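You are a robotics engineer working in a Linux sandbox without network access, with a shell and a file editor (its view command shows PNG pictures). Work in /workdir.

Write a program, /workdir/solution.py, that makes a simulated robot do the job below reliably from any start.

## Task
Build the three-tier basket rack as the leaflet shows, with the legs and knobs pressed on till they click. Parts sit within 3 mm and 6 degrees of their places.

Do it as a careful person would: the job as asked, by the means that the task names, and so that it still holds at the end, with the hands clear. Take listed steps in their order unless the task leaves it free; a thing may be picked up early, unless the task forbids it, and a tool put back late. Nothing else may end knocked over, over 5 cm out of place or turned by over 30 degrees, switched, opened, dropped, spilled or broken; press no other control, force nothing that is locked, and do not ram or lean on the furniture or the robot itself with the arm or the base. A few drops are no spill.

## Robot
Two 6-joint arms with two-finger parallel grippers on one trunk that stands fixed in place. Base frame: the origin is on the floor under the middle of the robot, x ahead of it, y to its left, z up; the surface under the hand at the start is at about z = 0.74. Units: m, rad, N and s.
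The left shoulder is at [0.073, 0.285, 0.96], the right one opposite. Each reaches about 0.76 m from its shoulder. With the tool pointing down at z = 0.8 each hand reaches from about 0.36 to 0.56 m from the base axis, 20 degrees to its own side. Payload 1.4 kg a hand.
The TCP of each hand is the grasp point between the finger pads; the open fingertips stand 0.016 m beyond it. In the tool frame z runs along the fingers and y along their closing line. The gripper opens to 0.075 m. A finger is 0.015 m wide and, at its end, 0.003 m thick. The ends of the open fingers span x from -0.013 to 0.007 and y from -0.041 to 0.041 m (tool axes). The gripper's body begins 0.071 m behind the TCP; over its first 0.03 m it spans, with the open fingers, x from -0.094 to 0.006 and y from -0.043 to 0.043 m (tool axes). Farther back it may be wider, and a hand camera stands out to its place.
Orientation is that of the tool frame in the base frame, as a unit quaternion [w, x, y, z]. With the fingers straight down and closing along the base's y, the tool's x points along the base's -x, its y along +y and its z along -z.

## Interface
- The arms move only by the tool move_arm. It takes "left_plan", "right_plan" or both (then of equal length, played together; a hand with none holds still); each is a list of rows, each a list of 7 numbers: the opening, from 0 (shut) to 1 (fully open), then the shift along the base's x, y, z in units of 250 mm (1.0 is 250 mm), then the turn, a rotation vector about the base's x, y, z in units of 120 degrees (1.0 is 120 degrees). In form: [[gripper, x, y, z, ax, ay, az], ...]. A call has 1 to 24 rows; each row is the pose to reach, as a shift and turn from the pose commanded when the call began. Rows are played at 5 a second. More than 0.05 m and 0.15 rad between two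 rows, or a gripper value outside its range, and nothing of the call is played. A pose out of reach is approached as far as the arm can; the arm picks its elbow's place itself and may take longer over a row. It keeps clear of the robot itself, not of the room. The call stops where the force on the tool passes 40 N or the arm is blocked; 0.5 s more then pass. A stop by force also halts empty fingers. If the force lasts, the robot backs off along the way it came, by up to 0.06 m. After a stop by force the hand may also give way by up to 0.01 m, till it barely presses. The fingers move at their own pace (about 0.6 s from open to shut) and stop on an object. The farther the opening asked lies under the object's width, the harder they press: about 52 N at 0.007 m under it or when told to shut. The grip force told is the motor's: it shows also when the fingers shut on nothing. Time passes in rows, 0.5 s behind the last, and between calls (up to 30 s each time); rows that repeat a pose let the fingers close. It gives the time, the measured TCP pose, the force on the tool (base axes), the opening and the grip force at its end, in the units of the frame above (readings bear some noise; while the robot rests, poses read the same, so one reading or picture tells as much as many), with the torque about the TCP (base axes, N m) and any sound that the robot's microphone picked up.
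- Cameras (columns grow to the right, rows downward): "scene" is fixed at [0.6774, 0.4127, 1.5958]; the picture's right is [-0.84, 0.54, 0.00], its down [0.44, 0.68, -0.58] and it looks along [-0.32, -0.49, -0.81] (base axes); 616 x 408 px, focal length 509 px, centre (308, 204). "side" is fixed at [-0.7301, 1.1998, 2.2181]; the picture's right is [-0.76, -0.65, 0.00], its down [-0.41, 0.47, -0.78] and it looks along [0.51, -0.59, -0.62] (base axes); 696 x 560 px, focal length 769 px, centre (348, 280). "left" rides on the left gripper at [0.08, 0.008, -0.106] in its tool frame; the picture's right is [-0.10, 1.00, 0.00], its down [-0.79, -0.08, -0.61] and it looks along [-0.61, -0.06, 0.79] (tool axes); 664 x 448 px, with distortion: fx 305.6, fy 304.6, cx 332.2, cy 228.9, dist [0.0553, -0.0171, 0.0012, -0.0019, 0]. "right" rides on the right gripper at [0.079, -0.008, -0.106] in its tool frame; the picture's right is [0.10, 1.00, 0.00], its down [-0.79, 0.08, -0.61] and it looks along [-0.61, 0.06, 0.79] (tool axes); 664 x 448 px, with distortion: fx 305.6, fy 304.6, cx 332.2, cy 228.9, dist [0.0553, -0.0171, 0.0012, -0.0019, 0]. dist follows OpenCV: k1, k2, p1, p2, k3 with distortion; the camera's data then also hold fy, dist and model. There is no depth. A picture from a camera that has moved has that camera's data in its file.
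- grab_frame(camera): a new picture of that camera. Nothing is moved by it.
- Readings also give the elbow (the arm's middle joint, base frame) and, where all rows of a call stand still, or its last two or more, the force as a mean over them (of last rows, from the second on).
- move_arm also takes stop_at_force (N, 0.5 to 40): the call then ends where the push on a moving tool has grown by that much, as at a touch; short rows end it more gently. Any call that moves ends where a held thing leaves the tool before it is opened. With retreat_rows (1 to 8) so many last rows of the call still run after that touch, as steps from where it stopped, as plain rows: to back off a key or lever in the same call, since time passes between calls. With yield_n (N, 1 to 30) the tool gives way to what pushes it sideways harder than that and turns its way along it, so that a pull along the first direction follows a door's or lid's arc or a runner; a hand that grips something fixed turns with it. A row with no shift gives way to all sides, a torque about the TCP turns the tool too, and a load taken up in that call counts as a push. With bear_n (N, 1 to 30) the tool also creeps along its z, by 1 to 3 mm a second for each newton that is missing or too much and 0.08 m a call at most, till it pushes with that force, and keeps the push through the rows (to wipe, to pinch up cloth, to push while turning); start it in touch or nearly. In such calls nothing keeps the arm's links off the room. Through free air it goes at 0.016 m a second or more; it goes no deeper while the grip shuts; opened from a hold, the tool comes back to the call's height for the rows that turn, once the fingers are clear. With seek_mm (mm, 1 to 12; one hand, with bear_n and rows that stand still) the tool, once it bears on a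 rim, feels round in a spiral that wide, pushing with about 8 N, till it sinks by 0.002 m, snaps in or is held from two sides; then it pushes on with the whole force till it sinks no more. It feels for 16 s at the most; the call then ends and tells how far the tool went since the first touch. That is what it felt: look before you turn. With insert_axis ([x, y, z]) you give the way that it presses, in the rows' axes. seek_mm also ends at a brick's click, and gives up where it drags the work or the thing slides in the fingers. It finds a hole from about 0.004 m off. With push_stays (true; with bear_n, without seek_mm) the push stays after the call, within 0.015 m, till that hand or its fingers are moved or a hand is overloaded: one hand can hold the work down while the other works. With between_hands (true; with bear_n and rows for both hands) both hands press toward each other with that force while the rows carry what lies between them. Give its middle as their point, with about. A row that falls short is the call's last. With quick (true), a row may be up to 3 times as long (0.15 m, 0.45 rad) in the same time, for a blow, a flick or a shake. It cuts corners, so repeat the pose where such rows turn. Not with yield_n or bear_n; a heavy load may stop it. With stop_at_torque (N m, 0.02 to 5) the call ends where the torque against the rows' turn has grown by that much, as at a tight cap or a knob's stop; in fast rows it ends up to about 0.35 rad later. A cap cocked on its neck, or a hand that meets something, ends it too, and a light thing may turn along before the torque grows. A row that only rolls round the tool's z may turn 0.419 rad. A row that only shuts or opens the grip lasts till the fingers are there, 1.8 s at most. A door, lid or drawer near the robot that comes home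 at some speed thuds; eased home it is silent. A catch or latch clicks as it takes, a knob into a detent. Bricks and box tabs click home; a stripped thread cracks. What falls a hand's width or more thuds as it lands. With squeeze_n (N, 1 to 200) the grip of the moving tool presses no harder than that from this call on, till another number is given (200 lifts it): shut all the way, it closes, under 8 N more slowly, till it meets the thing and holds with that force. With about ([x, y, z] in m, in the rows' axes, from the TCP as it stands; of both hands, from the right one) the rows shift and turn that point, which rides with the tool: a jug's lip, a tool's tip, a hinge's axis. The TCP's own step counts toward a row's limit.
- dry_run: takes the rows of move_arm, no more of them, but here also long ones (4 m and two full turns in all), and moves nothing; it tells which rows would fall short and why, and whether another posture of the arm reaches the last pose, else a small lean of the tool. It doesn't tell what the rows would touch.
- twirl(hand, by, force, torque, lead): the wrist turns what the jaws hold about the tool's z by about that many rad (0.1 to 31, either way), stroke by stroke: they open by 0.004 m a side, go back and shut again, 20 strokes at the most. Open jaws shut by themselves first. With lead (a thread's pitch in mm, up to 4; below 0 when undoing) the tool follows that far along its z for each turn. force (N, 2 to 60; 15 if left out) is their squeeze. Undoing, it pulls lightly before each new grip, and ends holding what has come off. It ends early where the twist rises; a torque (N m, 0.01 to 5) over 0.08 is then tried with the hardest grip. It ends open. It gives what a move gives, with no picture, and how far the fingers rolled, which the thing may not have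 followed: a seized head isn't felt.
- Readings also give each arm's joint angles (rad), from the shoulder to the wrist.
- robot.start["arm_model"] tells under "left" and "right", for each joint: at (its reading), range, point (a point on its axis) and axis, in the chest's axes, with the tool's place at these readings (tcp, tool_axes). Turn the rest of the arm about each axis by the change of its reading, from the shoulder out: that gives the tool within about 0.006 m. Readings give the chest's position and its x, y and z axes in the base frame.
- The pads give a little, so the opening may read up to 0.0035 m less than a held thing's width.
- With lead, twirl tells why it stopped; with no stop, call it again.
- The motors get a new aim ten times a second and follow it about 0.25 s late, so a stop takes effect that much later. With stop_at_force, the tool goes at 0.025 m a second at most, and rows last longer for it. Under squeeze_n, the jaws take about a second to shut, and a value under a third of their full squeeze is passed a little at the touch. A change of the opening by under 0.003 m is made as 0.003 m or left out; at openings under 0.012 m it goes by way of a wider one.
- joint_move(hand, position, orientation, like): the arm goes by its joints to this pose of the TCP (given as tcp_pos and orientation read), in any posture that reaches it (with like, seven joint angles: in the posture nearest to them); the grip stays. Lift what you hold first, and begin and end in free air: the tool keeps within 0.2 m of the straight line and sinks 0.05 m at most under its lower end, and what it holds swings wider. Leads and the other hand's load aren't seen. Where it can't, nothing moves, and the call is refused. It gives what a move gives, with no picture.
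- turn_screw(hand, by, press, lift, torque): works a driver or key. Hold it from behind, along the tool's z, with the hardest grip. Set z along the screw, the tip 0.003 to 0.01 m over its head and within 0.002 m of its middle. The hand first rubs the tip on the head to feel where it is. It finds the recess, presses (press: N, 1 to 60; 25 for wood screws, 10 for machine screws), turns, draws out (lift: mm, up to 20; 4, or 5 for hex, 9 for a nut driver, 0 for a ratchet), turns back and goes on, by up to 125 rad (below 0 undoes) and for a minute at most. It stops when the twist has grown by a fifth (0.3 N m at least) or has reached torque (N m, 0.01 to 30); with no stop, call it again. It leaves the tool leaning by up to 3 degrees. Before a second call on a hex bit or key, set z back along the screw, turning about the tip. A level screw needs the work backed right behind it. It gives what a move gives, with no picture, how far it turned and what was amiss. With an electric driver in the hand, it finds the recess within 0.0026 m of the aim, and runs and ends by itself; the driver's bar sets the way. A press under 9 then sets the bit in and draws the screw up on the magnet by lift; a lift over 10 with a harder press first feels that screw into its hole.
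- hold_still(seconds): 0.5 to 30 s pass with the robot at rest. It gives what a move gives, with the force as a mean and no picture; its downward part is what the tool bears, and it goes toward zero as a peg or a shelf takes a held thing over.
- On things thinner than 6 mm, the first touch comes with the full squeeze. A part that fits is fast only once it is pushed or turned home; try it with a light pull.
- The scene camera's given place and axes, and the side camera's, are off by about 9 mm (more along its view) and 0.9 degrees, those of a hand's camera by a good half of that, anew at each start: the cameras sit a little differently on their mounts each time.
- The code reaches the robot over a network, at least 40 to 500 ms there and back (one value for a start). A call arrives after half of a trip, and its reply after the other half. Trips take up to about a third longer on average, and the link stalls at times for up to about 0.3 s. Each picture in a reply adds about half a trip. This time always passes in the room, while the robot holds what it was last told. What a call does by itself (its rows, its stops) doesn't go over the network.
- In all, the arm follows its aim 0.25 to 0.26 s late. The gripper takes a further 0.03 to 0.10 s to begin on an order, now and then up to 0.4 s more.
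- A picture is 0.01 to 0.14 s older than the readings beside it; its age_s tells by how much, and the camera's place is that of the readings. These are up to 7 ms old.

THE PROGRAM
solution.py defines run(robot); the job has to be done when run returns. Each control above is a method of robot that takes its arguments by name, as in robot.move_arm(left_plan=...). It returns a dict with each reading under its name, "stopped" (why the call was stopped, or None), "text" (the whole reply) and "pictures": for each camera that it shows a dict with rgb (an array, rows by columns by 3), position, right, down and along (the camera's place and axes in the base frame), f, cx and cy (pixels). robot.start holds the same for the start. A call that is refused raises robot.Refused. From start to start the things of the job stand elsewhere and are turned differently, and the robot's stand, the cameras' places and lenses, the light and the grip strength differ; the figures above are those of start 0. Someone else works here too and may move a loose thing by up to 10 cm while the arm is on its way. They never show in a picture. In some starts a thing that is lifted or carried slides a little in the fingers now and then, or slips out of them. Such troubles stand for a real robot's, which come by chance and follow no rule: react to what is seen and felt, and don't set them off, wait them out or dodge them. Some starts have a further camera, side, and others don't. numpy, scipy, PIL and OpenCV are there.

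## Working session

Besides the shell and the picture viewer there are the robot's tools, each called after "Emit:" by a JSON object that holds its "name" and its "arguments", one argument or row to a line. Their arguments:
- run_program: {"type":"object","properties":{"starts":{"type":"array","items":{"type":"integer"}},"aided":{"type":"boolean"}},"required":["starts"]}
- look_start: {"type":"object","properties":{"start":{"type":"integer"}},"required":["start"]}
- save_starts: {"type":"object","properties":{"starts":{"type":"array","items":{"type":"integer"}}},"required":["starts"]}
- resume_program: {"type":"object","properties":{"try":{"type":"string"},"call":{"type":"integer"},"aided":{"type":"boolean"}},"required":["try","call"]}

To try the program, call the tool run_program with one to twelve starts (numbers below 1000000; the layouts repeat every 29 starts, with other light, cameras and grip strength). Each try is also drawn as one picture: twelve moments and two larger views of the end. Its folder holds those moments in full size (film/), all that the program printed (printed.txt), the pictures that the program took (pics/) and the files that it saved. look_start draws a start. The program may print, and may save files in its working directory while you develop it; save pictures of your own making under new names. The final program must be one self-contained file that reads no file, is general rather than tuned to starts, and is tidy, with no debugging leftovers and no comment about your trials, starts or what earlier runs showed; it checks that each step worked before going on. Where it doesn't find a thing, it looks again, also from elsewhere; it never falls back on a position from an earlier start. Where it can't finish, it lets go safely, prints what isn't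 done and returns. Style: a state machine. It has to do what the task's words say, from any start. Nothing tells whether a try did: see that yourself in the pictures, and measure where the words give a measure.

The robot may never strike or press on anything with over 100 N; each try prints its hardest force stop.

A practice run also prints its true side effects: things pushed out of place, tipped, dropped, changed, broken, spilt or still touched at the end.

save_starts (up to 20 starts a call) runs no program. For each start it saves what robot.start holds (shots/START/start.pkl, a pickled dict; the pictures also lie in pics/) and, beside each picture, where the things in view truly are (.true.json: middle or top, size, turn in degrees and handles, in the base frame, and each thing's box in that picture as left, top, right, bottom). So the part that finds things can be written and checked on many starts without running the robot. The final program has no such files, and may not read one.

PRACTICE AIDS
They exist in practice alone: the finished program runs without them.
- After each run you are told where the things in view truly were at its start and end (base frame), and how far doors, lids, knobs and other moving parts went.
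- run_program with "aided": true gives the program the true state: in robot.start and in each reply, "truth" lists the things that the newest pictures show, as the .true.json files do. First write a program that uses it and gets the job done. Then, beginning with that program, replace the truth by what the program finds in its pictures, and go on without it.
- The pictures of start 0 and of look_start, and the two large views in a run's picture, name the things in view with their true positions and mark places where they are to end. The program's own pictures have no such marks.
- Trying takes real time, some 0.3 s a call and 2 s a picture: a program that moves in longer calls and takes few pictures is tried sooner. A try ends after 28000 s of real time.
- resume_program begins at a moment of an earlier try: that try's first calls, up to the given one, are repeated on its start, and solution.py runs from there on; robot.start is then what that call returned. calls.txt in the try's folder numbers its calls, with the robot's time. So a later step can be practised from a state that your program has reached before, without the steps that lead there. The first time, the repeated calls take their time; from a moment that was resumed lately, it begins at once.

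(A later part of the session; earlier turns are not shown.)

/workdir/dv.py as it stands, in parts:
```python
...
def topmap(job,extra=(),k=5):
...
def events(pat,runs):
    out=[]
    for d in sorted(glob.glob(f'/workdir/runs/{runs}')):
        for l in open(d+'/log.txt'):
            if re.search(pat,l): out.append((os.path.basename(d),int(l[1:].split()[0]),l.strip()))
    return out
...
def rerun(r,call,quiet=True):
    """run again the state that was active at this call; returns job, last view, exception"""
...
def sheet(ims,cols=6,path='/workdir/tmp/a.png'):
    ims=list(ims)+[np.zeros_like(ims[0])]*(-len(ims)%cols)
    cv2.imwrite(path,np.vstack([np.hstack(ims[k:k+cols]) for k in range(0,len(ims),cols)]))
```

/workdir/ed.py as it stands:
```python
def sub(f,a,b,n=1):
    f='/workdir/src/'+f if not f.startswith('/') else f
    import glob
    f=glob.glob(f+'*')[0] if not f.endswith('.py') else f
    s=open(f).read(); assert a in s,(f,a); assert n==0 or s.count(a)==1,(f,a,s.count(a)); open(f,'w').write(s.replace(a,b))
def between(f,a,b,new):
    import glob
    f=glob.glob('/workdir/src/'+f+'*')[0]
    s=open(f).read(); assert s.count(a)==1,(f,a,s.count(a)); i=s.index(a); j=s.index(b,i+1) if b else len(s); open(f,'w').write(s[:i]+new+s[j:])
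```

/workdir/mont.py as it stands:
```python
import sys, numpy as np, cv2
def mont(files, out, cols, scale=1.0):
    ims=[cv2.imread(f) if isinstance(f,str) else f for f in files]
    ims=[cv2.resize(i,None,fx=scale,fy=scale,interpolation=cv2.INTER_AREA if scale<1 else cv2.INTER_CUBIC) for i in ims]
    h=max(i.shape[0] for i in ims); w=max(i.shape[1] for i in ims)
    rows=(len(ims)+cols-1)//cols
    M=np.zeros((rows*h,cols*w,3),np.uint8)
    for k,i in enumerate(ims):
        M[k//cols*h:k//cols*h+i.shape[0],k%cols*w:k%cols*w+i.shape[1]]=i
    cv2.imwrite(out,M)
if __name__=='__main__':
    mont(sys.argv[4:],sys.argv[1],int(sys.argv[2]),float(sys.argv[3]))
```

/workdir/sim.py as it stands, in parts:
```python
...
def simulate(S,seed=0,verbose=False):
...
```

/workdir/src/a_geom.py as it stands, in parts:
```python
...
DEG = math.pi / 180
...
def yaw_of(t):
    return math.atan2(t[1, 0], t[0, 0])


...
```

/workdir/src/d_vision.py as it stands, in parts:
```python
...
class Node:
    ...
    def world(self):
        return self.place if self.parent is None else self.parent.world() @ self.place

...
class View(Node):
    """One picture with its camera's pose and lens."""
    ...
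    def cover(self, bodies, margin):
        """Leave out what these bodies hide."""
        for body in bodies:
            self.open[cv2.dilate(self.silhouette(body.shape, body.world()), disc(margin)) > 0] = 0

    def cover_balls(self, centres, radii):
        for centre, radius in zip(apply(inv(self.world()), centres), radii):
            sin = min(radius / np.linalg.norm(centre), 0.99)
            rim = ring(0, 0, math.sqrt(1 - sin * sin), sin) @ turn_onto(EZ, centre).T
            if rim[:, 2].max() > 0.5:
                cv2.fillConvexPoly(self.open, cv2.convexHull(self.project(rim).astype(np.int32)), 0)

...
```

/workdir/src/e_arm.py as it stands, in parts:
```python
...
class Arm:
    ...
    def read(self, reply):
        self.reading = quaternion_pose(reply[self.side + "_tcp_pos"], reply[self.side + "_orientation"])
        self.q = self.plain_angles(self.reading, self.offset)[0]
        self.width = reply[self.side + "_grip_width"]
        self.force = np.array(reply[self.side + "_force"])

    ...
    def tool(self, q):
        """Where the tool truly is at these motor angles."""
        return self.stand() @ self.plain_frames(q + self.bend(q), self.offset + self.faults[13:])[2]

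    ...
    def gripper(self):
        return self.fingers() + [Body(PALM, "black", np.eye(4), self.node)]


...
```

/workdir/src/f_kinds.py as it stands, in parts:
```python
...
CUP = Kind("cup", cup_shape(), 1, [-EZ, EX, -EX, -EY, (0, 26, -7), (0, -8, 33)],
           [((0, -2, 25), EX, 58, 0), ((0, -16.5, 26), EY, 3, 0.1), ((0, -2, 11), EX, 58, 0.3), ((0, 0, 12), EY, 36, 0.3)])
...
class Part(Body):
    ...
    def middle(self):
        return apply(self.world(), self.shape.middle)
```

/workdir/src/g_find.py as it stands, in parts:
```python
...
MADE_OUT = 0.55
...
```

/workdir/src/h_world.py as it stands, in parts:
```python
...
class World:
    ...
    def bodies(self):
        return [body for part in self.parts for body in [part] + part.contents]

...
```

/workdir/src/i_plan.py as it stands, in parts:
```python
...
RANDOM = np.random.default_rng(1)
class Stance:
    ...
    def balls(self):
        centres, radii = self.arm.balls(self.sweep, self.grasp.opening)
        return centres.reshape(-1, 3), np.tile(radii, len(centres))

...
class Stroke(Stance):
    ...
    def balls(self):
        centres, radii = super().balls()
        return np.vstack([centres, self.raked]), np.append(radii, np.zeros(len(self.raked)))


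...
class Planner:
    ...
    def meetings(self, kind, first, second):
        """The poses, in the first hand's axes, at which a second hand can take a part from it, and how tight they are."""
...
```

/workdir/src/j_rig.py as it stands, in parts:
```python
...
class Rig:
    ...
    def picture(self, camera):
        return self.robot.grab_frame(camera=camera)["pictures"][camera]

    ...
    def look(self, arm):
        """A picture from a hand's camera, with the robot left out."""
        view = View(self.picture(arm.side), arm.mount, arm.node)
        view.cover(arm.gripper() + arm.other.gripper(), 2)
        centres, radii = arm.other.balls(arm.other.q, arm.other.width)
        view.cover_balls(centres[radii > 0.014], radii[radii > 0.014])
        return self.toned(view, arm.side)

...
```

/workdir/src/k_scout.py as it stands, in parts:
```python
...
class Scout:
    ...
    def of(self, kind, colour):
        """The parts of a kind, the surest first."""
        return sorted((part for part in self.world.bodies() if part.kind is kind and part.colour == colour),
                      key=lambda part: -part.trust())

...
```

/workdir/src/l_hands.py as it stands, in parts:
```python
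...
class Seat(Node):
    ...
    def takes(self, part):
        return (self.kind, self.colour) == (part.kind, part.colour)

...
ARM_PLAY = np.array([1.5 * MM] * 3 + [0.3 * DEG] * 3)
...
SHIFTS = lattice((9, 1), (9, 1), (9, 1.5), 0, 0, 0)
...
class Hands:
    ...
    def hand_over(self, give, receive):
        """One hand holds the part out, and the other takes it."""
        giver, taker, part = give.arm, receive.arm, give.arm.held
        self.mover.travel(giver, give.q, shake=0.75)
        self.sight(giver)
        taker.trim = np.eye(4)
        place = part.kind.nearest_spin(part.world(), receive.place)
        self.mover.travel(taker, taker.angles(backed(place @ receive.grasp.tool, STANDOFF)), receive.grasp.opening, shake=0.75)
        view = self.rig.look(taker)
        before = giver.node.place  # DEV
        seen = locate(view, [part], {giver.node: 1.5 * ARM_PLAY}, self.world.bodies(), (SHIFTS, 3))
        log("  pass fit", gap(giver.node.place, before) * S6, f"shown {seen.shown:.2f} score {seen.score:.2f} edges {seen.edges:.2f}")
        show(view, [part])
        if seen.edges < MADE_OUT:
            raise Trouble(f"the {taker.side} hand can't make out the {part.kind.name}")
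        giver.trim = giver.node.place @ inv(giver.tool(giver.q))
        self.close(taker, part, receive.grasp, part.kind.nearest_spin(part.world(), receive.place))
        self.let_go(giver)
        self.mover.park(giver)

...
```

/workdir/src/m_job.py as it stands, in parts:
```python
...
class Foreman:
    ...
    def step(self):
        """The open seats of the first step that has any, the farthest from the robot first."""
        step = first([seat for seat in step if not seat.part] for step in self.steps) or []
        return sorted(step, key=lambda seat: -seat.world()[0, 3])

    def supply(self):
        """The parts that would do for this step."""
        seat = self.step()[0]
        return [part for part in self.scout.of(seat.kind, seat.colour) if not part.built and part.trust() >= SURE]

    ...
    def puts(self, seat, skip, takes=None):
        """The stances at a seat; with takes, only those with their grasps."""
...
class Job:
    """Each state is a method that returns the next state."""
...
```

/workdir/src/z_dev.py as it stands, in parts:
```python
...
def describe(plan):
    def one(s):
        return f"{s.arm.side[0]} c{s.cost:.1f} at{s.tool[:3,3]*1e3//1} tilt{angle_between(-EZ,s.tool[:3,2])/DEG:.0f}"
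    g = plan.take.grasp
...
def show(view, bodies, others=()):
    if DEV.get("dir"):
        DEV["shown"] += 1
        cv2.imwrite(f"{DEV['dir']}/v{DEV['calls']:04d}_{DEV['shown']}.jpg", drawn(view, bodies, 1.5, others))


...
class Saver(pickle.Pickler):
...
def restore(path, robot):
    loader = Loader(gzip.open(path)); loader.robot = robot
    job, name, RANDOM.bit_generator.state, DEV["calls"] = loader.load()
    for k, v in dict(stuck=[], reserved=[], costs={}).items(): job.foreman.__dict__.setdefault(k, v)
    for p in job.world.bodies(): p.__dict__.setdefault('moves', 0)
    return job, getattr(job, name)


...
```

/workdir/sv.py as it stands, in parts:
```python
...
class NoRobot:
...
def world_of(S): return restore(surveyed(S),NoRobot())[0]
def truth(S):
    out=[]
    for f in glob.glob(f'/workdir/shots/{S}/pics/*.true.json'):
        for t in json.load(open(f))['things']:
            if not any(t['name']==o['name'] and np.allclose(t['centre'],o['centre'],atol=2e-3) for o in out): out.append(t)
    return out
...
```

View /workdir/tmp/a.png

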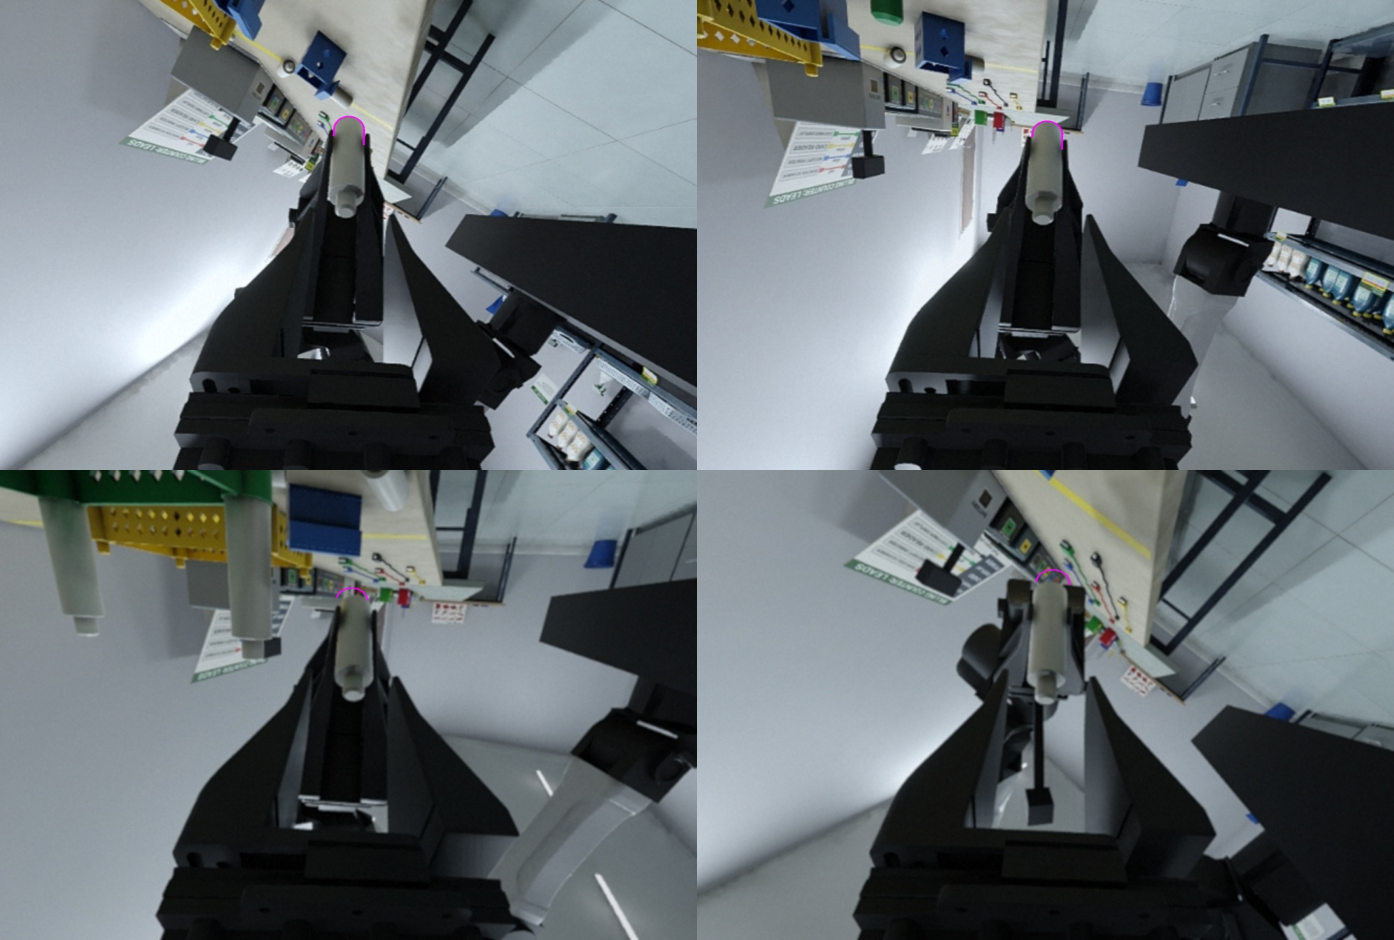

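```bash
cd /workdir && cat > e2.py <<'EOF'
from ed import *
sub('j_','''        """A picture from a hand's camera, with the robot left out."""
        view = View(self.picture(arm.side), arm.mount, arm.node)
        view.cover(arm.gripper() + arm.other.gripper(), 2)
        centres, radii = arm.other.balls(arm.other.q, arm.other.width)
        view.cover_balls(centres[radii > 0.014], radii[radii > 0.014])
''','''        """A picture from a hand's camera, with that hand left out, and the other arm too unless it holds something."""
        view = View(self.picture(arm.side), arm.mount, arm.node)
        view.cover(arm.gripper(), 2)
        if not arm.other.held:
            view.cover(arm.other.gripper(), 2)
            centres, radii = arm.other.balls(arm.other.q, arm.other.width)
            view.cover_balls(centres[radii > 0.014], radii[radii > 0.014])
''')
sub('l_','{giver.node: 1.5 * ARM_PLAY}, self.world.bodies(), (SHIFTS, 3))','{giver.node: 1.5 * ARM_PLAY}, self.world.bodies() + giver.gripper(), (SHIFTS, 3))')
sub('l_','''        show(view, [part])
        if seen.edges < MADE_OUT:''','''        show(view, [part], giver.gripper())
        if seen.edges < MADE_OUT or seen.shown < 0.3:''')
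EOF
python3 e2.py; cat > t13.py <<'EOF'
exec(open('dv.py').read())
ims=[]
for r,c,l in events('pass fit','023*'):
    job,views,err=rerun(r,c)
    new=[x for x in job.text.split('\n') if 'pass fit' in x]
    f=lambda s: re.sub(' +',' ',s.split('pass fit')[1])
    print(r[4:],c,f(l)[:60],'=>',f(new[0]) if new else err)
EOF
python3 t13.py
```

```text
start18 183  [ 0.02 0.26 -0.21 -0.01 0.07 0.21] shown 0.81 score 0.70 ed =>  [ 0.08 0.34 -0.26 -0.02 0.07 0.23] shown 0.90 score 0.74 edges 0.93
start18 375  [1.57 4.7 0.02 0.31 0.31 0.13] shown 0.77 score 0.65 edges  =>  [0.96 3.92 0.45 0.41 0.41 0.16] shown 0.87 score 0.65 edges 0.90
start18 405  [2.59 3.18 0.45 0.38 0.43 0.12] shown 0.80 score 0.68 edges =>  [2.08 2.68 0.69 0.44 0.52 0.14] shown 0.87 score 0.69 edges 0.90
start20 388  [-0.28 -1.66 1.92 -0.72 0.13 -0.1 ] shown 0.79 score 0.75 e =>  [-0.77 -1.86 2.24 -0.64 0.06 -0.17] shown 0.90 score 0.79 edges 0.88
start20 419  [ 3.43 -1.42 -0.12 -0.27 0.19 0.08] shown 0.80 score 0.63 e =>  [ 1.85 -1.8 0.56 -0.3 0.13 -0.04] shown 0.90 score 0.69 edges 0.83
start20 489  [-2.02 -0.46 -0.69 0.57 -0.16 0.55] shown 0.83 score 0.69 e =>  [-2. -0.49 -0.65 0.59 -0.17 0.56] shown 0.89 score 0.69 edges 0.88
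start20 522  [-3.27 6.47 -1.61 0.25 -0.16 0.01] shown 0.45 score 0.55 ed =>  [-2.43 3.98 0.01 0.09 0.16 0.17] shown 0.90 score 0.64 edges 0.78
start23 542  [-0.11 -1.47 6.41 0.1 -0.01 0.05] shown 0.77 score 0.41 edg =>  [-0.1 -1.52 6.37 0.02 0. 0.01] shown 0.90 score 0.45 edges 0.82
start23 644  [0. 0. 0. 0. 0. 0.] shown 0.10 score 0.36 edges 0.50 =>  [-3.23 -2.42 1.48 0.07 -0.03 -0.01] shown 0.87 score 0.62 edges 0.82
start23 649  [-1.16 5.32 2.92 0.09 0.02 0.03] shown 0.59 score 0.66 edge =>  [-0.99 5.51 3.16 0.21 -0.08 -0.03] shown 0.88 score 0.65 edges 0.83
start23 783  [ 0.29 -4.57 -6.83 -0.24 -0.98 -0.4 ] shown 0.84 score 0.73 =>  [ 0.21 -4.39 -6.66 -0.26 -1.06 -0.46] shown 0.89 score 0.58 edges 0.96
start23 812  [0. 0. 0. 0. 0. 0.] shown 0.20 score 0.29 edges 0.42 =>  [-3.69 -1.88 5.73 -0.02 0.09 0.05] shown 0.92 score 0.76 edges 0.83
start23 818  [ 7.2 0.58 4.81 0.27 -0.08 0.13] shown 0.79 score 0.09 edge =>  [ 8.76 0.71 4.96 0.24 -0.04 0.13] shown 0.89 score 0.11 edges 0.68
start23 868  [ 6.7 -2.03 0.34 -0.29 -0.1 -0.27] shown 0.79 score 0.70 ed =>  [ 3.29 -1.27 -0.49 -0.36 -0.05 -0.51] shown 0.89 score 0.73 edges 0.87
start24 245  [ 6.93 1.18 -4.62 0.25 -0.06 0.15] shown 0.79 score 0.65 ed =>  [ 4.02 0.26 -3.56 0.17 -0.11 -0.03] shown 0.89 score 0.65 edges 0.81
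start24 276  [ 4.59 7.04 -1.56 0. -0.03 -0.02] shown 0.20 score 0.56 edg =>  [ 4.11 4.39 -1.22 0.42 -0.1 0.17] shown 0.93 score 0.56 edges 0.90
start24 392  [ 2.59 8.45 0.24 -0. -0.02 -0.03] shown 0.19 score 0.36 edg =>  [ 3.1 2.32 0.22 0.31 -0.17 -0.22] shown 0.93 score 0.52 edges 0.93
start24 478  [ 5.63 3.58 -4.49 0.44 0.32 -0.1 ] shown 0.83 score 0.64 ed =>  [ 5.53 3.49 -4.4 0.47 0.34 -0.11] shown 0.88 score 0.65 edges 0.85
start24 539  [ 6.41 7.53 -8.26 0.16 -0.4 0.15] shown 0.80 score 0.52 edg =>  [ 5.44 2.14 -3.87 0.2 -0.41 0.23] shown 0.88 score 0.59 edges 0.78
start24 566  [ 6.08 0.97 -3.48 0.05 -0.02 0.05] shown 0.78 score 0.58 ed =>  [ 6.31 0.97 -3.67 -0.07 0.05 0.04] shown 0.89 score 0.63 edges 0.77
start3 118  [2.76 1.97 0.76 0.3 0.01 0.13] shown 0.75 score 0.37 edges  =>  [-1.51 -0.04 1.37 0.41 0.04 0.2 ] shown 0.87 score 0.37 edges 0.80
start3 185  [0.6 3.4 1.32 0.26 0.28 0.14] shown 0.74 score 0.62 edges 0 =>  [0.13 2.73 1.65 0.36 0.39 0.19] shown 0.86 score 0.62 edges 0.85
start3 312  [ 1.79 -2.58 3.61 -0.82 -0.01 -0.18] shown 0.79 score 0.59  =>  [ 1.52 -2.7 3.79 -0.8 -0.05 -0.24] shown 0.88 score 0.65 edges 0.93
start3 342  [-2.37 1.02 -1.19 -0.56 0.32 -0.08] shown 0.78 score 0.71 e =>  [-3.03 2.06 -0.74 -0.64 0.45 -0.15] shown 0.88 score 0.77 edges 0.91
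start3 397  [1.64 1.2 1.04 0.08 0.35 0.16] shown 0.83 score 0.82 edges  =>  [1.56 1.49 1.21 0.07 0.28 0.15] shown 0.89 score 0.84 edges 0.88
start5 269  [ 2.66 2.62 -0.35 0.14 -0.33 0.23] shown 0.79 score 0.63 ed =>  [ 2.6 1.87 -0.11 0.01 -0.04 -0.01] shown 0.88 score 0.64 edges 0.71
start5 299  [-1.61 -4.8 -2.26 -0.05 0.25 0. ] shown 0.81 score 0.95 edg =>  [-1.72 -4.64 -2.11 -0.08 0.25 0.02] shown 0.89 score 0.95 edges 0.93
start5 324  [-0.38 -8.34 -4.3 -0.29 0.11 0.04] shown 0.77 score 0.79 ed =>  [-2.4 -6.9 -2. -0.9 0.35 0.13] shown 0.93 score 0.78 edges 0.75
start5 356  [ 9.55 -0.64 1.82 -0.21 -0.07 -0.1 ] shown 0.78 score 0.57  =>  [ 9.39 -0.64 1.87 -0.28 -0.1 -0.12] shown 0.85 score 0.56 edges 0.75
```

```bash
cd /workdir && CAP=100 python3 sim.py '[8,23]' & cd /workdir; CAP=100 python3 sim.py '[10,14]'; wait; grep -h RAKE tmp/sim_{8,23}_0.txt | cut -c1-130; grep -E "PLAN|PRINT" tmp/sim_10_0.txt | tail -14 | cut -c1-170;  grep -E "PLAN|PRINT" tmp/sim_14_0.txt | grep cup| cut -c1-170
```

```text
8 0 site [ 0.46 -0.02] aside 4 rake 5 pass 4 maxput 1.6 cpu 19  []
10 0 site [ 0.45 -0.03] aside 3 rake 1 pass 4 maxput 3.1 cpu 29  ['there is no way to bring a blue cup to its place', 'Not done: blue cup']
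23 0 site [ 0.42 -0.08] aside 5 rake 10 pass 3 maxput 3.4 cpu 22  []
14 0 site [ 0.43 -0.03] aside 11 rake 1 pass 3 maxput 1.4 cpu 27  ['there is no way to bring a blue cup to its place']
[29 0s 5c] PLAN RAKE cup [ 681. -131.] r c3.7 at[ 720. -121.  773.] tilt41 roll95 pull60 beyond50
[29 0s 6c] PLAN RAKE basket [ 731. -460.] r c3.9 at[ 670. -446.  783.] tilt26 roll94 pull60 beyond57
[29 0s 6c] PLAN RAKE leg [695.  13.] l c3.9 at[710.   7. 756.] tilt50 roll-96 pull60 beyond27
[29 0s 7c] PLAN RAKE leg [648.  34.] l c3.5 at[666.  26. 758.] tilt32 roll-95 pull60 beyond27
[29 0s 7c] PLAN RAKE leg [611.  51.] l c3.2 at[630.  42. 758.] tilt23 roll-94 pull60 beyond26
[26 0s 24c] PLAN RAKE leg [624.  73.] r c3.8 at[650.  90. 756.] tilt47 roll99 pull60 beyond42
[26 0s 25c] PLAN RAKE leg [585.  47.] r c3.4 at[612.  65. 758.] tilt32 roll98 pull60 beyond40
[26 0s 25c] PLAN RAKE knob [ 739. -161.] r c3.9 at[ 760. -157.  756.] tilt50 roll-96 pull60 beyond33
[26 0s 25c] PLAN RAKE knob [ 694. -170.] r c3.5 at[ 716. -166.  758.] tilt35 roll-95 pull60 beyond31
[26 0s 25c] PLAN RAKE leg [742. -64.] r c4.3 at[748. -62. 753.] tilt59 roll-86 pull60 beyond18
[26 0s 26c] PLAN RAKE leg [697. -80.] r c3.7 at[713. -74. 757.] tilt41 roll98 pull60 beyond26
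[26 0s 26c] PLAN RAKE leg [659. -93.] r c3.4 at[678. -86. 758.] tilt32 roll-95 pull60 beyond27
[26 0s 26c] PLAN RAKE leg [ 629. -103.] r c3.9 at[649. -97. 758.] tilt26 roll97 pull35 beyond26
[26 0s 28c] PLAN RAKE leg [719.  84.] l c5.0 at[743.  75. 755.] tilt53 roll96 pull35 beyond37
[26 0s 29c] PLAN RAKE leg [695.  91.] l c4.0 at[736.  78. 754.] tilt53 roll86 pull60 beyond54
[26 0s 23c] PRINT there is no way to bring a blue cup to its place
[26 0s 24c] PRINT there is no way to bring a blue cup to its place
[26 0s 24c] PRINT there is no way to bring a blue cup to its place
[26 0s 25c] PRINT there is no way to bring a blue cup to its place
[26 0s 25c] PRINT there is no way to bring a blue cup to its place
[26 0s 26c] PRINT there is no way to bring a blue cup to its place
[26 0s 26c] PRINT there is no way to bring a blue cup to its place
[26 0s 27c] PRINT there is no way to bring a blue cup to its place
[26 0s 28c] PRINT there is no way to bring a blue cup to its place
[26 0s 28c] PRINT there is no way to bring a blue cup to its place
[26 0s 29c] PRINT there is no way to bring a blue cup to its place
[26 0s 29c] PRINT there is no way to bring a blue cup to its place
[26 0s 30c] PRINT there is no way to bring a blue cup to its place
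[26 0s 30c] PRINT Not done: blue cup
[33 0s 39c] PLAN RAKE cup [619. -12.] l c3.7 at[659. -34. 773.] tilt41 roll92 pull60 beyond55
[33 0s 45c] PLAN blue cup r c1.5 at[576.  14. 765.] tilt45 ->  spot r c0.6 at[ 605. -199.  765.] tilt45 grasp [ 0.  1. 25.] [ 0.   -0.71 -0.71]
[33 0s 51c] PLAN blue cup r c0.6 at[ 422. -342.  768.] tilt18 ->  SEAT r c0.4 at[ 427. -160.  970.] tilt18 grasp [ -3. -17.  28.] [ 0.31  0.   -0.95]
[33 0s 52c] PLAN blue cup r c0.4 at[ 605. -199.  767.] tilt18 ->  spot r c0.4 at[ 400. -244.  767.] tilt18 grasp [ 0.  0. 27.] [ 0.   -0.31 -0.95]
[33 0s 53c] PLAN blue cup r c0.4 at[ 400. -244.  767.] tilt18 ->  spot r c0.3 at[ 407. -250.  767.] tilt18 grasp [ 0.  0. 27.] [ 0.   -0.31 -0.95]
[33 0s 54c] PLAN blue cup r c0.2 at[ 407. -250.  768.] tilt0 ->  spot r c0.2 at[ 396. -270.  768.] tilt0 grasp [ 0.  0. 28.] [ 0.  0. -1.]
[33 0s 54c] PLAN blue cup r c0.3 at[ 396. -271.  767.] tilt18 ->  spot r c0.4 at[ 403. -241.  767.] tilt18 grasp [ 0.  0. 27.] [ 0.   -0.31 -0.95]
[33 0s 55c] PRINT there is no way to bring a blue cup to its place
[33 0s 55c] PLAN blue cup r c0.4 at[ 404. -237.  768.] tilt18 ->  spot r c0.3 at[ 382. -250.  768.] tilt18 grasp [ 0. -3. 28.] [ 0.   -0.31 -0.95]
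[33 0s 55c] PLAN blue cup l c0.8 at[ 380. -249.  765.] tilt45 ->  SEAT l c0.9 at[429.  88. 968.] tilt45 grasp [ 0. -6. 25.] [ 0.    0.71 -0.71]
```

```bash
cd /workdir && grep -n -A16 "def cup_shape" src/c_parts.py; cat > t17.py <<'EOF'
exec(open('sim.py').read().split("if __name__")[0])
S=int(sys.argv[1])
_dec=Job.decide
def decide(self):
    st=self.foreman.step()
    if st and st[0].kind is CUP and len(st)==1:
        f=self.mover.planner; pairs,f.pairs=f.pairs,{}; self.world.field=None
        with gzip.open(f'tmp/cup{S}.pk','wb') as fh: Saver(fh).dump((self,'decide',RANDOM.bit_generator.state,0))
        raise TimeoutError
    return _dec(self)
Job.decide=decide
simulate(S)
EOF
python3 t17.py 10 & python3 t17.py 14; wait; cat > t18.py <<'EOF'
exec(open('sv.py').read())
ims=[]
for S in (10,14):
    job,_=restore(f'tmp/cup{S}.pk',NoRobot()); F=job.foreman; P=job.mover.planner
    cup=F.supply()[0]; seat=F.step()[0]
    print(S,cup.middle(),cup.world()[:3,2],yaw_of(cup.world())/DEG,seat.world()[:3,3])
    T=F.takes(cup); U=F.puts(seat,[])
    for n,L in (('take',T),('put',U)):
        for s in L: print(' ',n,s.arm.side,f'{s.cost:.1f}',f'w{s.grasp.width*1e3:.0f}',s.grasp.tool[:3,3]*1e3//1,s.grasp.tool[:3,1],s.grasp.tool[:3,2])
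    print(sum(len(P.meetings(CUP,a.grasp,b.grasp)) for a in T for b in U if a.arm is not b.arm), len(CUP.grasps), sum(len(P.meetings(CUP,a,b.grasp)) for a in CUP.grasps for b in U))
    ims.append(topmap(job,k=4))
sheet(ims,2)
EOF
python3 t18.py
```

```text
79:def cup_shape(half=29.0, deep=18.0, wall=3.0, rim=36.8, top=44.6, reach=25.1, lip=3.0, low=25.8, under=41.6):
80-    s = Shape(2.0)
81-    s.box((-half, half), (-deep, wall - deep), (0, rim), edges=False)
82-    s.box((-half, half), (deep - wall, deep), (0, top), edges=False)
83-    for i in (-1, 1):
84-        s.box((i * half, i * (half - wall)), (-deep, deep), (0, rim), edges=False)
85-    s.box((-half, half), (-deep, deep), (0, wall), edges=False)
86-    s.box((-half, half), (deep - wall, reach), (under, top), edges=False)
87-    s.box((-half, half), (reach - lip, reach), (low, top), edges=False)
88-    side = [(-deep, rim), (-deep, 0), (deep, 0), (deep, under), (reach - lip, under), (reach - lip, low), (reach, low),
89-            (reach, top), (deep - wall, top), (deep - wall, rim)]
90-    for k, (y, z) in enumerate(side):
91-        for x in (-half, half):
92-            s.line((x, y, z), (x, *side[k - 1]))
93-        s.line((-half, y, z), (half, y, z)) if k < 9 else None
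94-    inner = half - wall
95-    s.line((-inner, wall - deep, rim), (inner, wall - deep, rim))
10 0 site [ 0.45 -0.03] aside 3 rake 1 pass 4 maxput 3.1 cpu 19 CRASH []
14 0 site [ 0.43 -0.03] aside 6 rake 1 pass 3 maxput 1.4 cpu 21 CRASH []
10 [0.62 0.12 0.76] [ 0.96 -0.27  0.  ] 74.11999209797885 [0.45 0.08 0.94]
  take left 1.0 w58 [ 0. -1. 21.] [1. 0. 0.] [ 0.   -0.89  0.45]
  take left 1.1 w58 [ 0. -1. 21.] [1. 0. 0.] [ 0.   -0.81  0.59]
  take left 1.2 w58 [ 0. -1.  7.] [1. 0. 0.] [ 0.   -0.89  0.45]
  take left 1.2 w58 [ 0. -2. 21.] [1. 0. 0.] [ 0.   -0.71  0.71]
  take left 1.4 w58 [ 0. -1.  7.] [1. 0. 0.] [ 0.   -0.81  0.59]
  take left 1.5 w58 [ 0. -2.  7.] [1. 0. 0.] [ 0.   -0.71  0.71]
  put left 0.5 w3 [  3. -17.  27.] [-0. -1. -0.] [-0.45  0.   -0.89]
  put left 0.7 w3 [  3. -17.  27.] [-0. -1. -0.] [-0.59  0.   -0.81]
  put left 0.8 w3 [  2. -17.  28.] [-0. -1. -0.] [-0.31  0.   -0.95]
  put left 0.9 w58 [ 0. -6. 25.] [-1. -0. -0.] [ 0.    0.71 -0.71]
  put left 1.0 w58 [ 0. -6. 26.] [-1. -0. -0.] [ 0.    0.59 -0.81]
  put left 1.2 w58 [ 0. -6. 11.] [-1. -0. -0.] [ 0.    0.71 -0.71]
  put left 1.3 w58 [ 0. -6. 25.] [-1. -0. -0.] [ 0.    0.81 -0.59]
  put left 1.5 w58 [ 0. -6. 26.] [-1. -0. -0.] [ 0.    0.45 -0.89]
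  put left 1.6 w58 [ 0. -6. 11.] [-1. -0. -0.] [ 0.    0.81 -0.59]
  put left 2.2 w58 [ 0. -6. 24.] [-1. -0. -0.] [ 0.    0.89 -0.45]
  put left 2.5 w58 [ 0. -6. 10.] [-1. -0. -0.] [ 0.    0.89 -0.45]
  put left 2.8 w58 [ 0. -2. 28.] [1. 0. 0.] [ 0.    0.31 -0.95]
  put left 2.9 w58 [ 0. -2. 28.] [1. 0. 0.] [ 0.    0.45 -0.89]
  put left 3.0 w58 [ 0. -3. 28.] [1. 0. 0.] [ 0.    0.59 -0.81]
  put left 3.0 w58 [ 0. -1. 14.] [1. 0. 0.] [ 0.    0.16 -0.99]
  put left 3.1 w58 [ 0. -3. 28.] [1. 0. 0.] [ 0.    0.71 -0.71]
  put left 3.1 w58 [ 0. -2. 14.] [1. 0. 0.] [ 0.    0.31 -0.95]
  put left 3.1 w58 [ 0. -4. 28.] [1. 0. 0.] [ 0.    0.81 -0.59]
  put left 3.2 w58 [ 0. -2. 14.] [1. 0. 0.] [ 0.    0.45 -0.89]
  put left 3.4 w58 [ 0. -3. 14.] [1. 0. 0.] [ 0.    0.59 -0.81]
  put left 3.4 w58 [ 0. -3. 14.] [1. 0. 0.] [ 0.    0.71 -0.71]
  put left 3.4 w58 [ 0. -4. 14.] [1. 0. 0.] [ 0.    0.81 -0.59]
  put left 3.6 w58 [ 0. -4. 28.] [1. 0. 0.] [ 0.    0.89 -0.45]
  put left 3.9 w58 [ 0. -4. 14.] [1. 0. 0.] [ 0.    0.89 -0.45]
0 172 294
14 [ 0.6  -0.2   0.76] [-0.  0.  1.] 95.83395974750393 [0.43 0.08 0.94]
  take right 0.4 w58 [ 0.  1. 26.] [1. 0. 0.] [ 0.   -0.45 -0.89]
  take right 0.4 w58 [ 0.  0. 27.] [1. 0. 0.] [ 0.   -0.31 -0.95]
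  take right 0.5 w58 [ 0.  1. 26.] [1. 0. 0.] [ 0.   -0.59 -0.81]
  take right 0.9 w58 [ 0.  1. 25.] [1. 0. 0.] [ 0.   -0.71 -0.71]
  put left 0.5 w3 [  3. -17.  27.] [-0. -1. -0.] [-0.45  0.   -0.89]
  put left 0.7 w3 [  3. -17.  27.] [-0. -1. -0.] [-0.59  0.   -0.81]
  put left 0.8 w3 [  2. -17.  28.] [-0. -1. -0.] [-0.31  0.   -0.95]
  put left 0.9 w58 [ 0. -6. 25.] [-1. -0. -0.] [ 0.    0.71 -0.71]
  put left 1.0 w58 [ 0. -6. 26.] [-1. -0. -0.] [ 0.    0.59 -0.81]
  put left 1.2 w58 [ 0. -6. 25.] [-1. -0. -0.] [ 0.    0.81 -0.59]
  put left 1.2 w58 [ 0. -6. 11.] [-1. -0. -0.] [ 0.    0.71 -0.71]
  put left 1.5 w58 [ 0. -6. 26.] [-1. -0. -0.] [ 0.    0.45 -0.89]
  put left 1.5 w58 [ 0. -6. 11.] [-1. -0. -0.] [ 0.    0.81 -0.59]
  put left 2.2 w58 [ 0. -6. 24.] [-1. -0. -0.] [ 0.    0.89 -0.45]
  put left 2.5 w58 [ 0. -6. 10.] [-1. -0. -0.] [ 0.    0.89 -0.45]
  put left 3.6 w58 [ 0. -2. 28.] [1. 0. 0.] [ 0.    0.45 -0.89]
  put left 3.6 w58 [ 0. -3. 28.] [1. 0. 0.] [ 0.    0.59 -0.81]
  put left 3.7 w58 [ 0. -3. 28.] [1. 0. 0.] [ 0.    0.71 -0.71]
  put left 3.7 w58 [ 0. -4. 28.] [1. 0. 0.] [ 0.    0.81 -0.59]
  put left 3.8 w58 [ 0. -4. 28.] [1. 0. 0.] [ 0.    0.89 -0.45]
  put left 3.9 w58 [ 0. -2. 14.] [1. 0. 0.] [ 0.    0.45 -0.89]
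  put left 3.9 w58 [ 0. -3. 14.] [1. 0. 0.] [ 0.    0.59 -0.81]
  put left 4.0 w58 [ 0. -3. 14.] [1. 0. 0.] [ 0.    0.71 -0.71]
  put left 4.0 w58 [ 0. -4. 14.] [1. 0. 0.] [ 0.    0.81 -0.59]
  put left 4.1 w58 [ 0. -4. 14.] [1. 0. 0.] [ 0.    0.89 -0.45]
0 172 290
```

View /workdir/tmp/a.png

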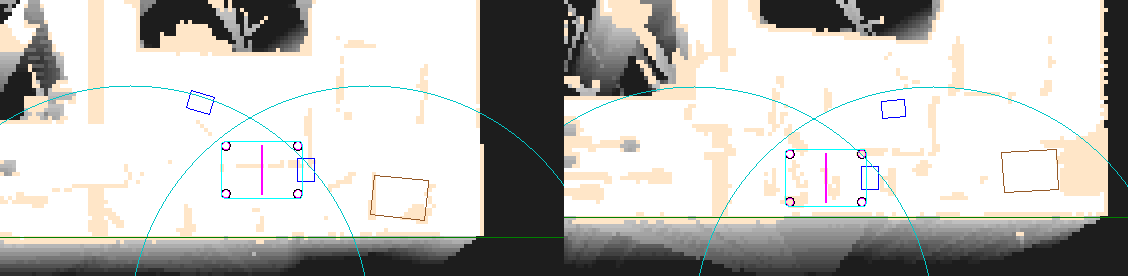

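```bash
cd /workdir && cat > t18.py <<'EOF'
exec(open('sv.py').read())
for S in range(29):
    T=truth(S); job=world_of(S)
    cups=[t for t in T if t['name']=='cutlery cup']
    s=''
    for t in cups:
        p=min(job.scout.of(CUP,'blue'),key=lambda p:np.linalg.norm(p.middle()-t['centre']),default=None)
        s+=f"  {np.array(t['centre'])*1e3//1} {np.array(t.get('size',0))*1e3//1} up(est){p.world()[2,:3].round(1) if p else None}"
    print(S,s)
print(cups[0])
EOF
python3 t18.py
```

```text
0   [ 329. -378.  762.] [58. 43. 45.] up(est)[-0.  0.  1.]  [ 369. -158.  762.] [58. 43. 45.] up(est)[-0.  0.  1.]
1   [ 545. -378.  762.] [58. 43. 45.] up(est)[-0.  0.  1.]  [ 632. -229.  762.] [58. 43. 45.] up(est)[-0.  0.  1.]
2   [463.  47. 762.] [58. 43. 45.] up(est)[-0.  0.  1.]  [ 316. -223.  762.] [58. 43. 45.] up(est)[-0.  0.  1.]
3   [302. 206. 762.] [58. 43. 45.] up(est)[-0.  0.  1.]  [ 295. -302.  762.] [58. 43. 45.] up(est)[-0.  0.  1.]
4   [274. -48. 762.] [58. 43. 45.] up(est)[-0.  0.  1.]  [422.  48. 762.] [58. 43. 45.] up(est)[-0.  0.  1.]
5   [ 385. -251.  762.] [58. 43. 45.] up(est)[-0.  0.  1.]  [ 669. -212.  762.] [58. 43. 45.] up(est)[-0.  0.  1.]
6   [495. 186. 762.] [58. 43. 45.] up(est)[-0.  0.  1.]  [ 650. -398.  762.] [58. 43. 45.] up(est)[-0.  0.  1.]
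7   [495.  74. 762.] [58. 43. 45.] up(est)[-0.  0.  1.]  [ 347. -114.  762.] [58. 43. 45.] up(est)[-0.  0.  1.]
8   [ 679. -125.  762.] [58. 43. 45.] up(est)[-0.  0.  1.]  [ 389. -156.  762.] [58. 43. 45.] up(est)[-0.  0.  1.]
9   [416.  56. 762.] [58. 43. 45.] up(est)[-0.  0.  1.]  [337. -46. 762.] [58. 43. 45.] up(est)[-0.  0.  1.]
10   [327.   1. 762.] [58. 43. 45.] up(est)[-0.  0.  1.]  [670. 100. 762.] [58. 43. 45.] up(est)[-0.  1.  0.]
11   [445. -18. 762.] [58. 43. 45.] up(est)[-0.  0.  1.]  [515. 102. 762.] [58. 43. 45.] up(est)[-0.  0.  1.]
12   [363.  38. 762.] [58. 43. 45.] up(est)[-0.  0.  1.]  [ 338. -197.  762.] [58. 43. 45.] up(est)[-0.  0.  1.]
13   [ 665. -116.  762.] [58. 43. 45.] up(est)[-0.  0.  1.]  [ 348. -190.  762.] [58. 43. 45.] up(est)[-0.  0.  1.]
14   [619. -17. 762.] [58. 43. 45.] up(est)[-0.  0.  1.]  [ 400. -343.  762.] [58. 43. 45.] up(est)[-0.  0.  1.]
15   [374. -44. 762.] [58. 43. 45.] up(est)[-0.  0.  1.]  [ 357. -187.  762.] [58. 43. 45.] up(est)[-0.  0.  1.]
16   [ 436. -235.  762.] [58. 43. 45.] up(est)[-0.  0.  1.]  [675. -10. 762.] [58. 43. 45.] up(est)[-0.  0.  1.]
17   [530. 155. 762.] [58. 43. 45.] up(est)[-0.  0.  1.]  [ 512. -217.  762.] [58. 43. 45.] up(est)[-0.  0.  1.]
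18   [398.  -8. 762.] [58. 43. 45.] up(est)[-0.  0.  1.]  [ 393. -205.  762.] [58. 43. 45.] up(est)[-0.  0.  1.]
19   [ 276. -100.  762.] [58. 43. 45.] up(est)[-0.  0.  1.]  [583. -49. 762.] [58. 43. 45.] up(est)[-0.  0.  1.]
20   [367.  -1. 762.] [58. 43. 45.] up(est)[-0.  0.  1.]  [393. 153. 762.] [58. 43. 45.] up(est)[-0.  0.  1.]
21   [389. 250. 762.] [58. 43. 45.] up(est)[-0.  0.  1.]  [397. -64. 762.] [58. 43. 45.] up(est)[-0.  0.  1.]
22   [385.  52. 762.] [58. 43. 45.] up(est)[-0.  0.  1.]  [ 454. -118.  762.] [58. 43. 45.] up(est)[-0.  0.  1.]
23   [413. 167. 762.] [58. 43. 45.] up(est)[-0.  0.  1.]  [392. -15. 762.] [58. 43. 45.] up(est)[-0.  0.  1.]
24   [432. 264. 762.] [58. 43. 45.] up(est)[-0.  0.  1.]  [ 405. -155.  762.] [58. 43. 45.] up(est)[-0.  0.  1.]
25   [384. 112. 762.] [58. 43. 45.] up(est)[-0.  0.  1.]  [438. -38. 762.] [58. 43. 45.] up(est)[-0.  0.  1.]
26   [409. -59. 762.] [58. 43. 45.] up(est)[-0.  0.  1.]  [ 429. -249.  762.] [58. 43. 45.] up(est)[-0.  0.  1.]
27   [579. 170. 762.] [58. 43. 45.] up(est)[-0.  0.  1.]  [466. -70. 762.] [58. 43. 45.] up(est)[-0.  0.  1.]
28   [383. -81. 762.] [58. 43. 45.] up(est)[-0.  0.  1.]  [ 649. -125.  762.] [58. 43. 45.] up(est)[-0.  0.  1.]
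{'name': 'cutlery cup', 'centre': [0.383, -0.081, 0.762], 'size': [0.058, 0.043, 0.045], 'yaw': -121.0, 'tilt': 0, 'foot_top_z': [0.74, 0.785]}
```

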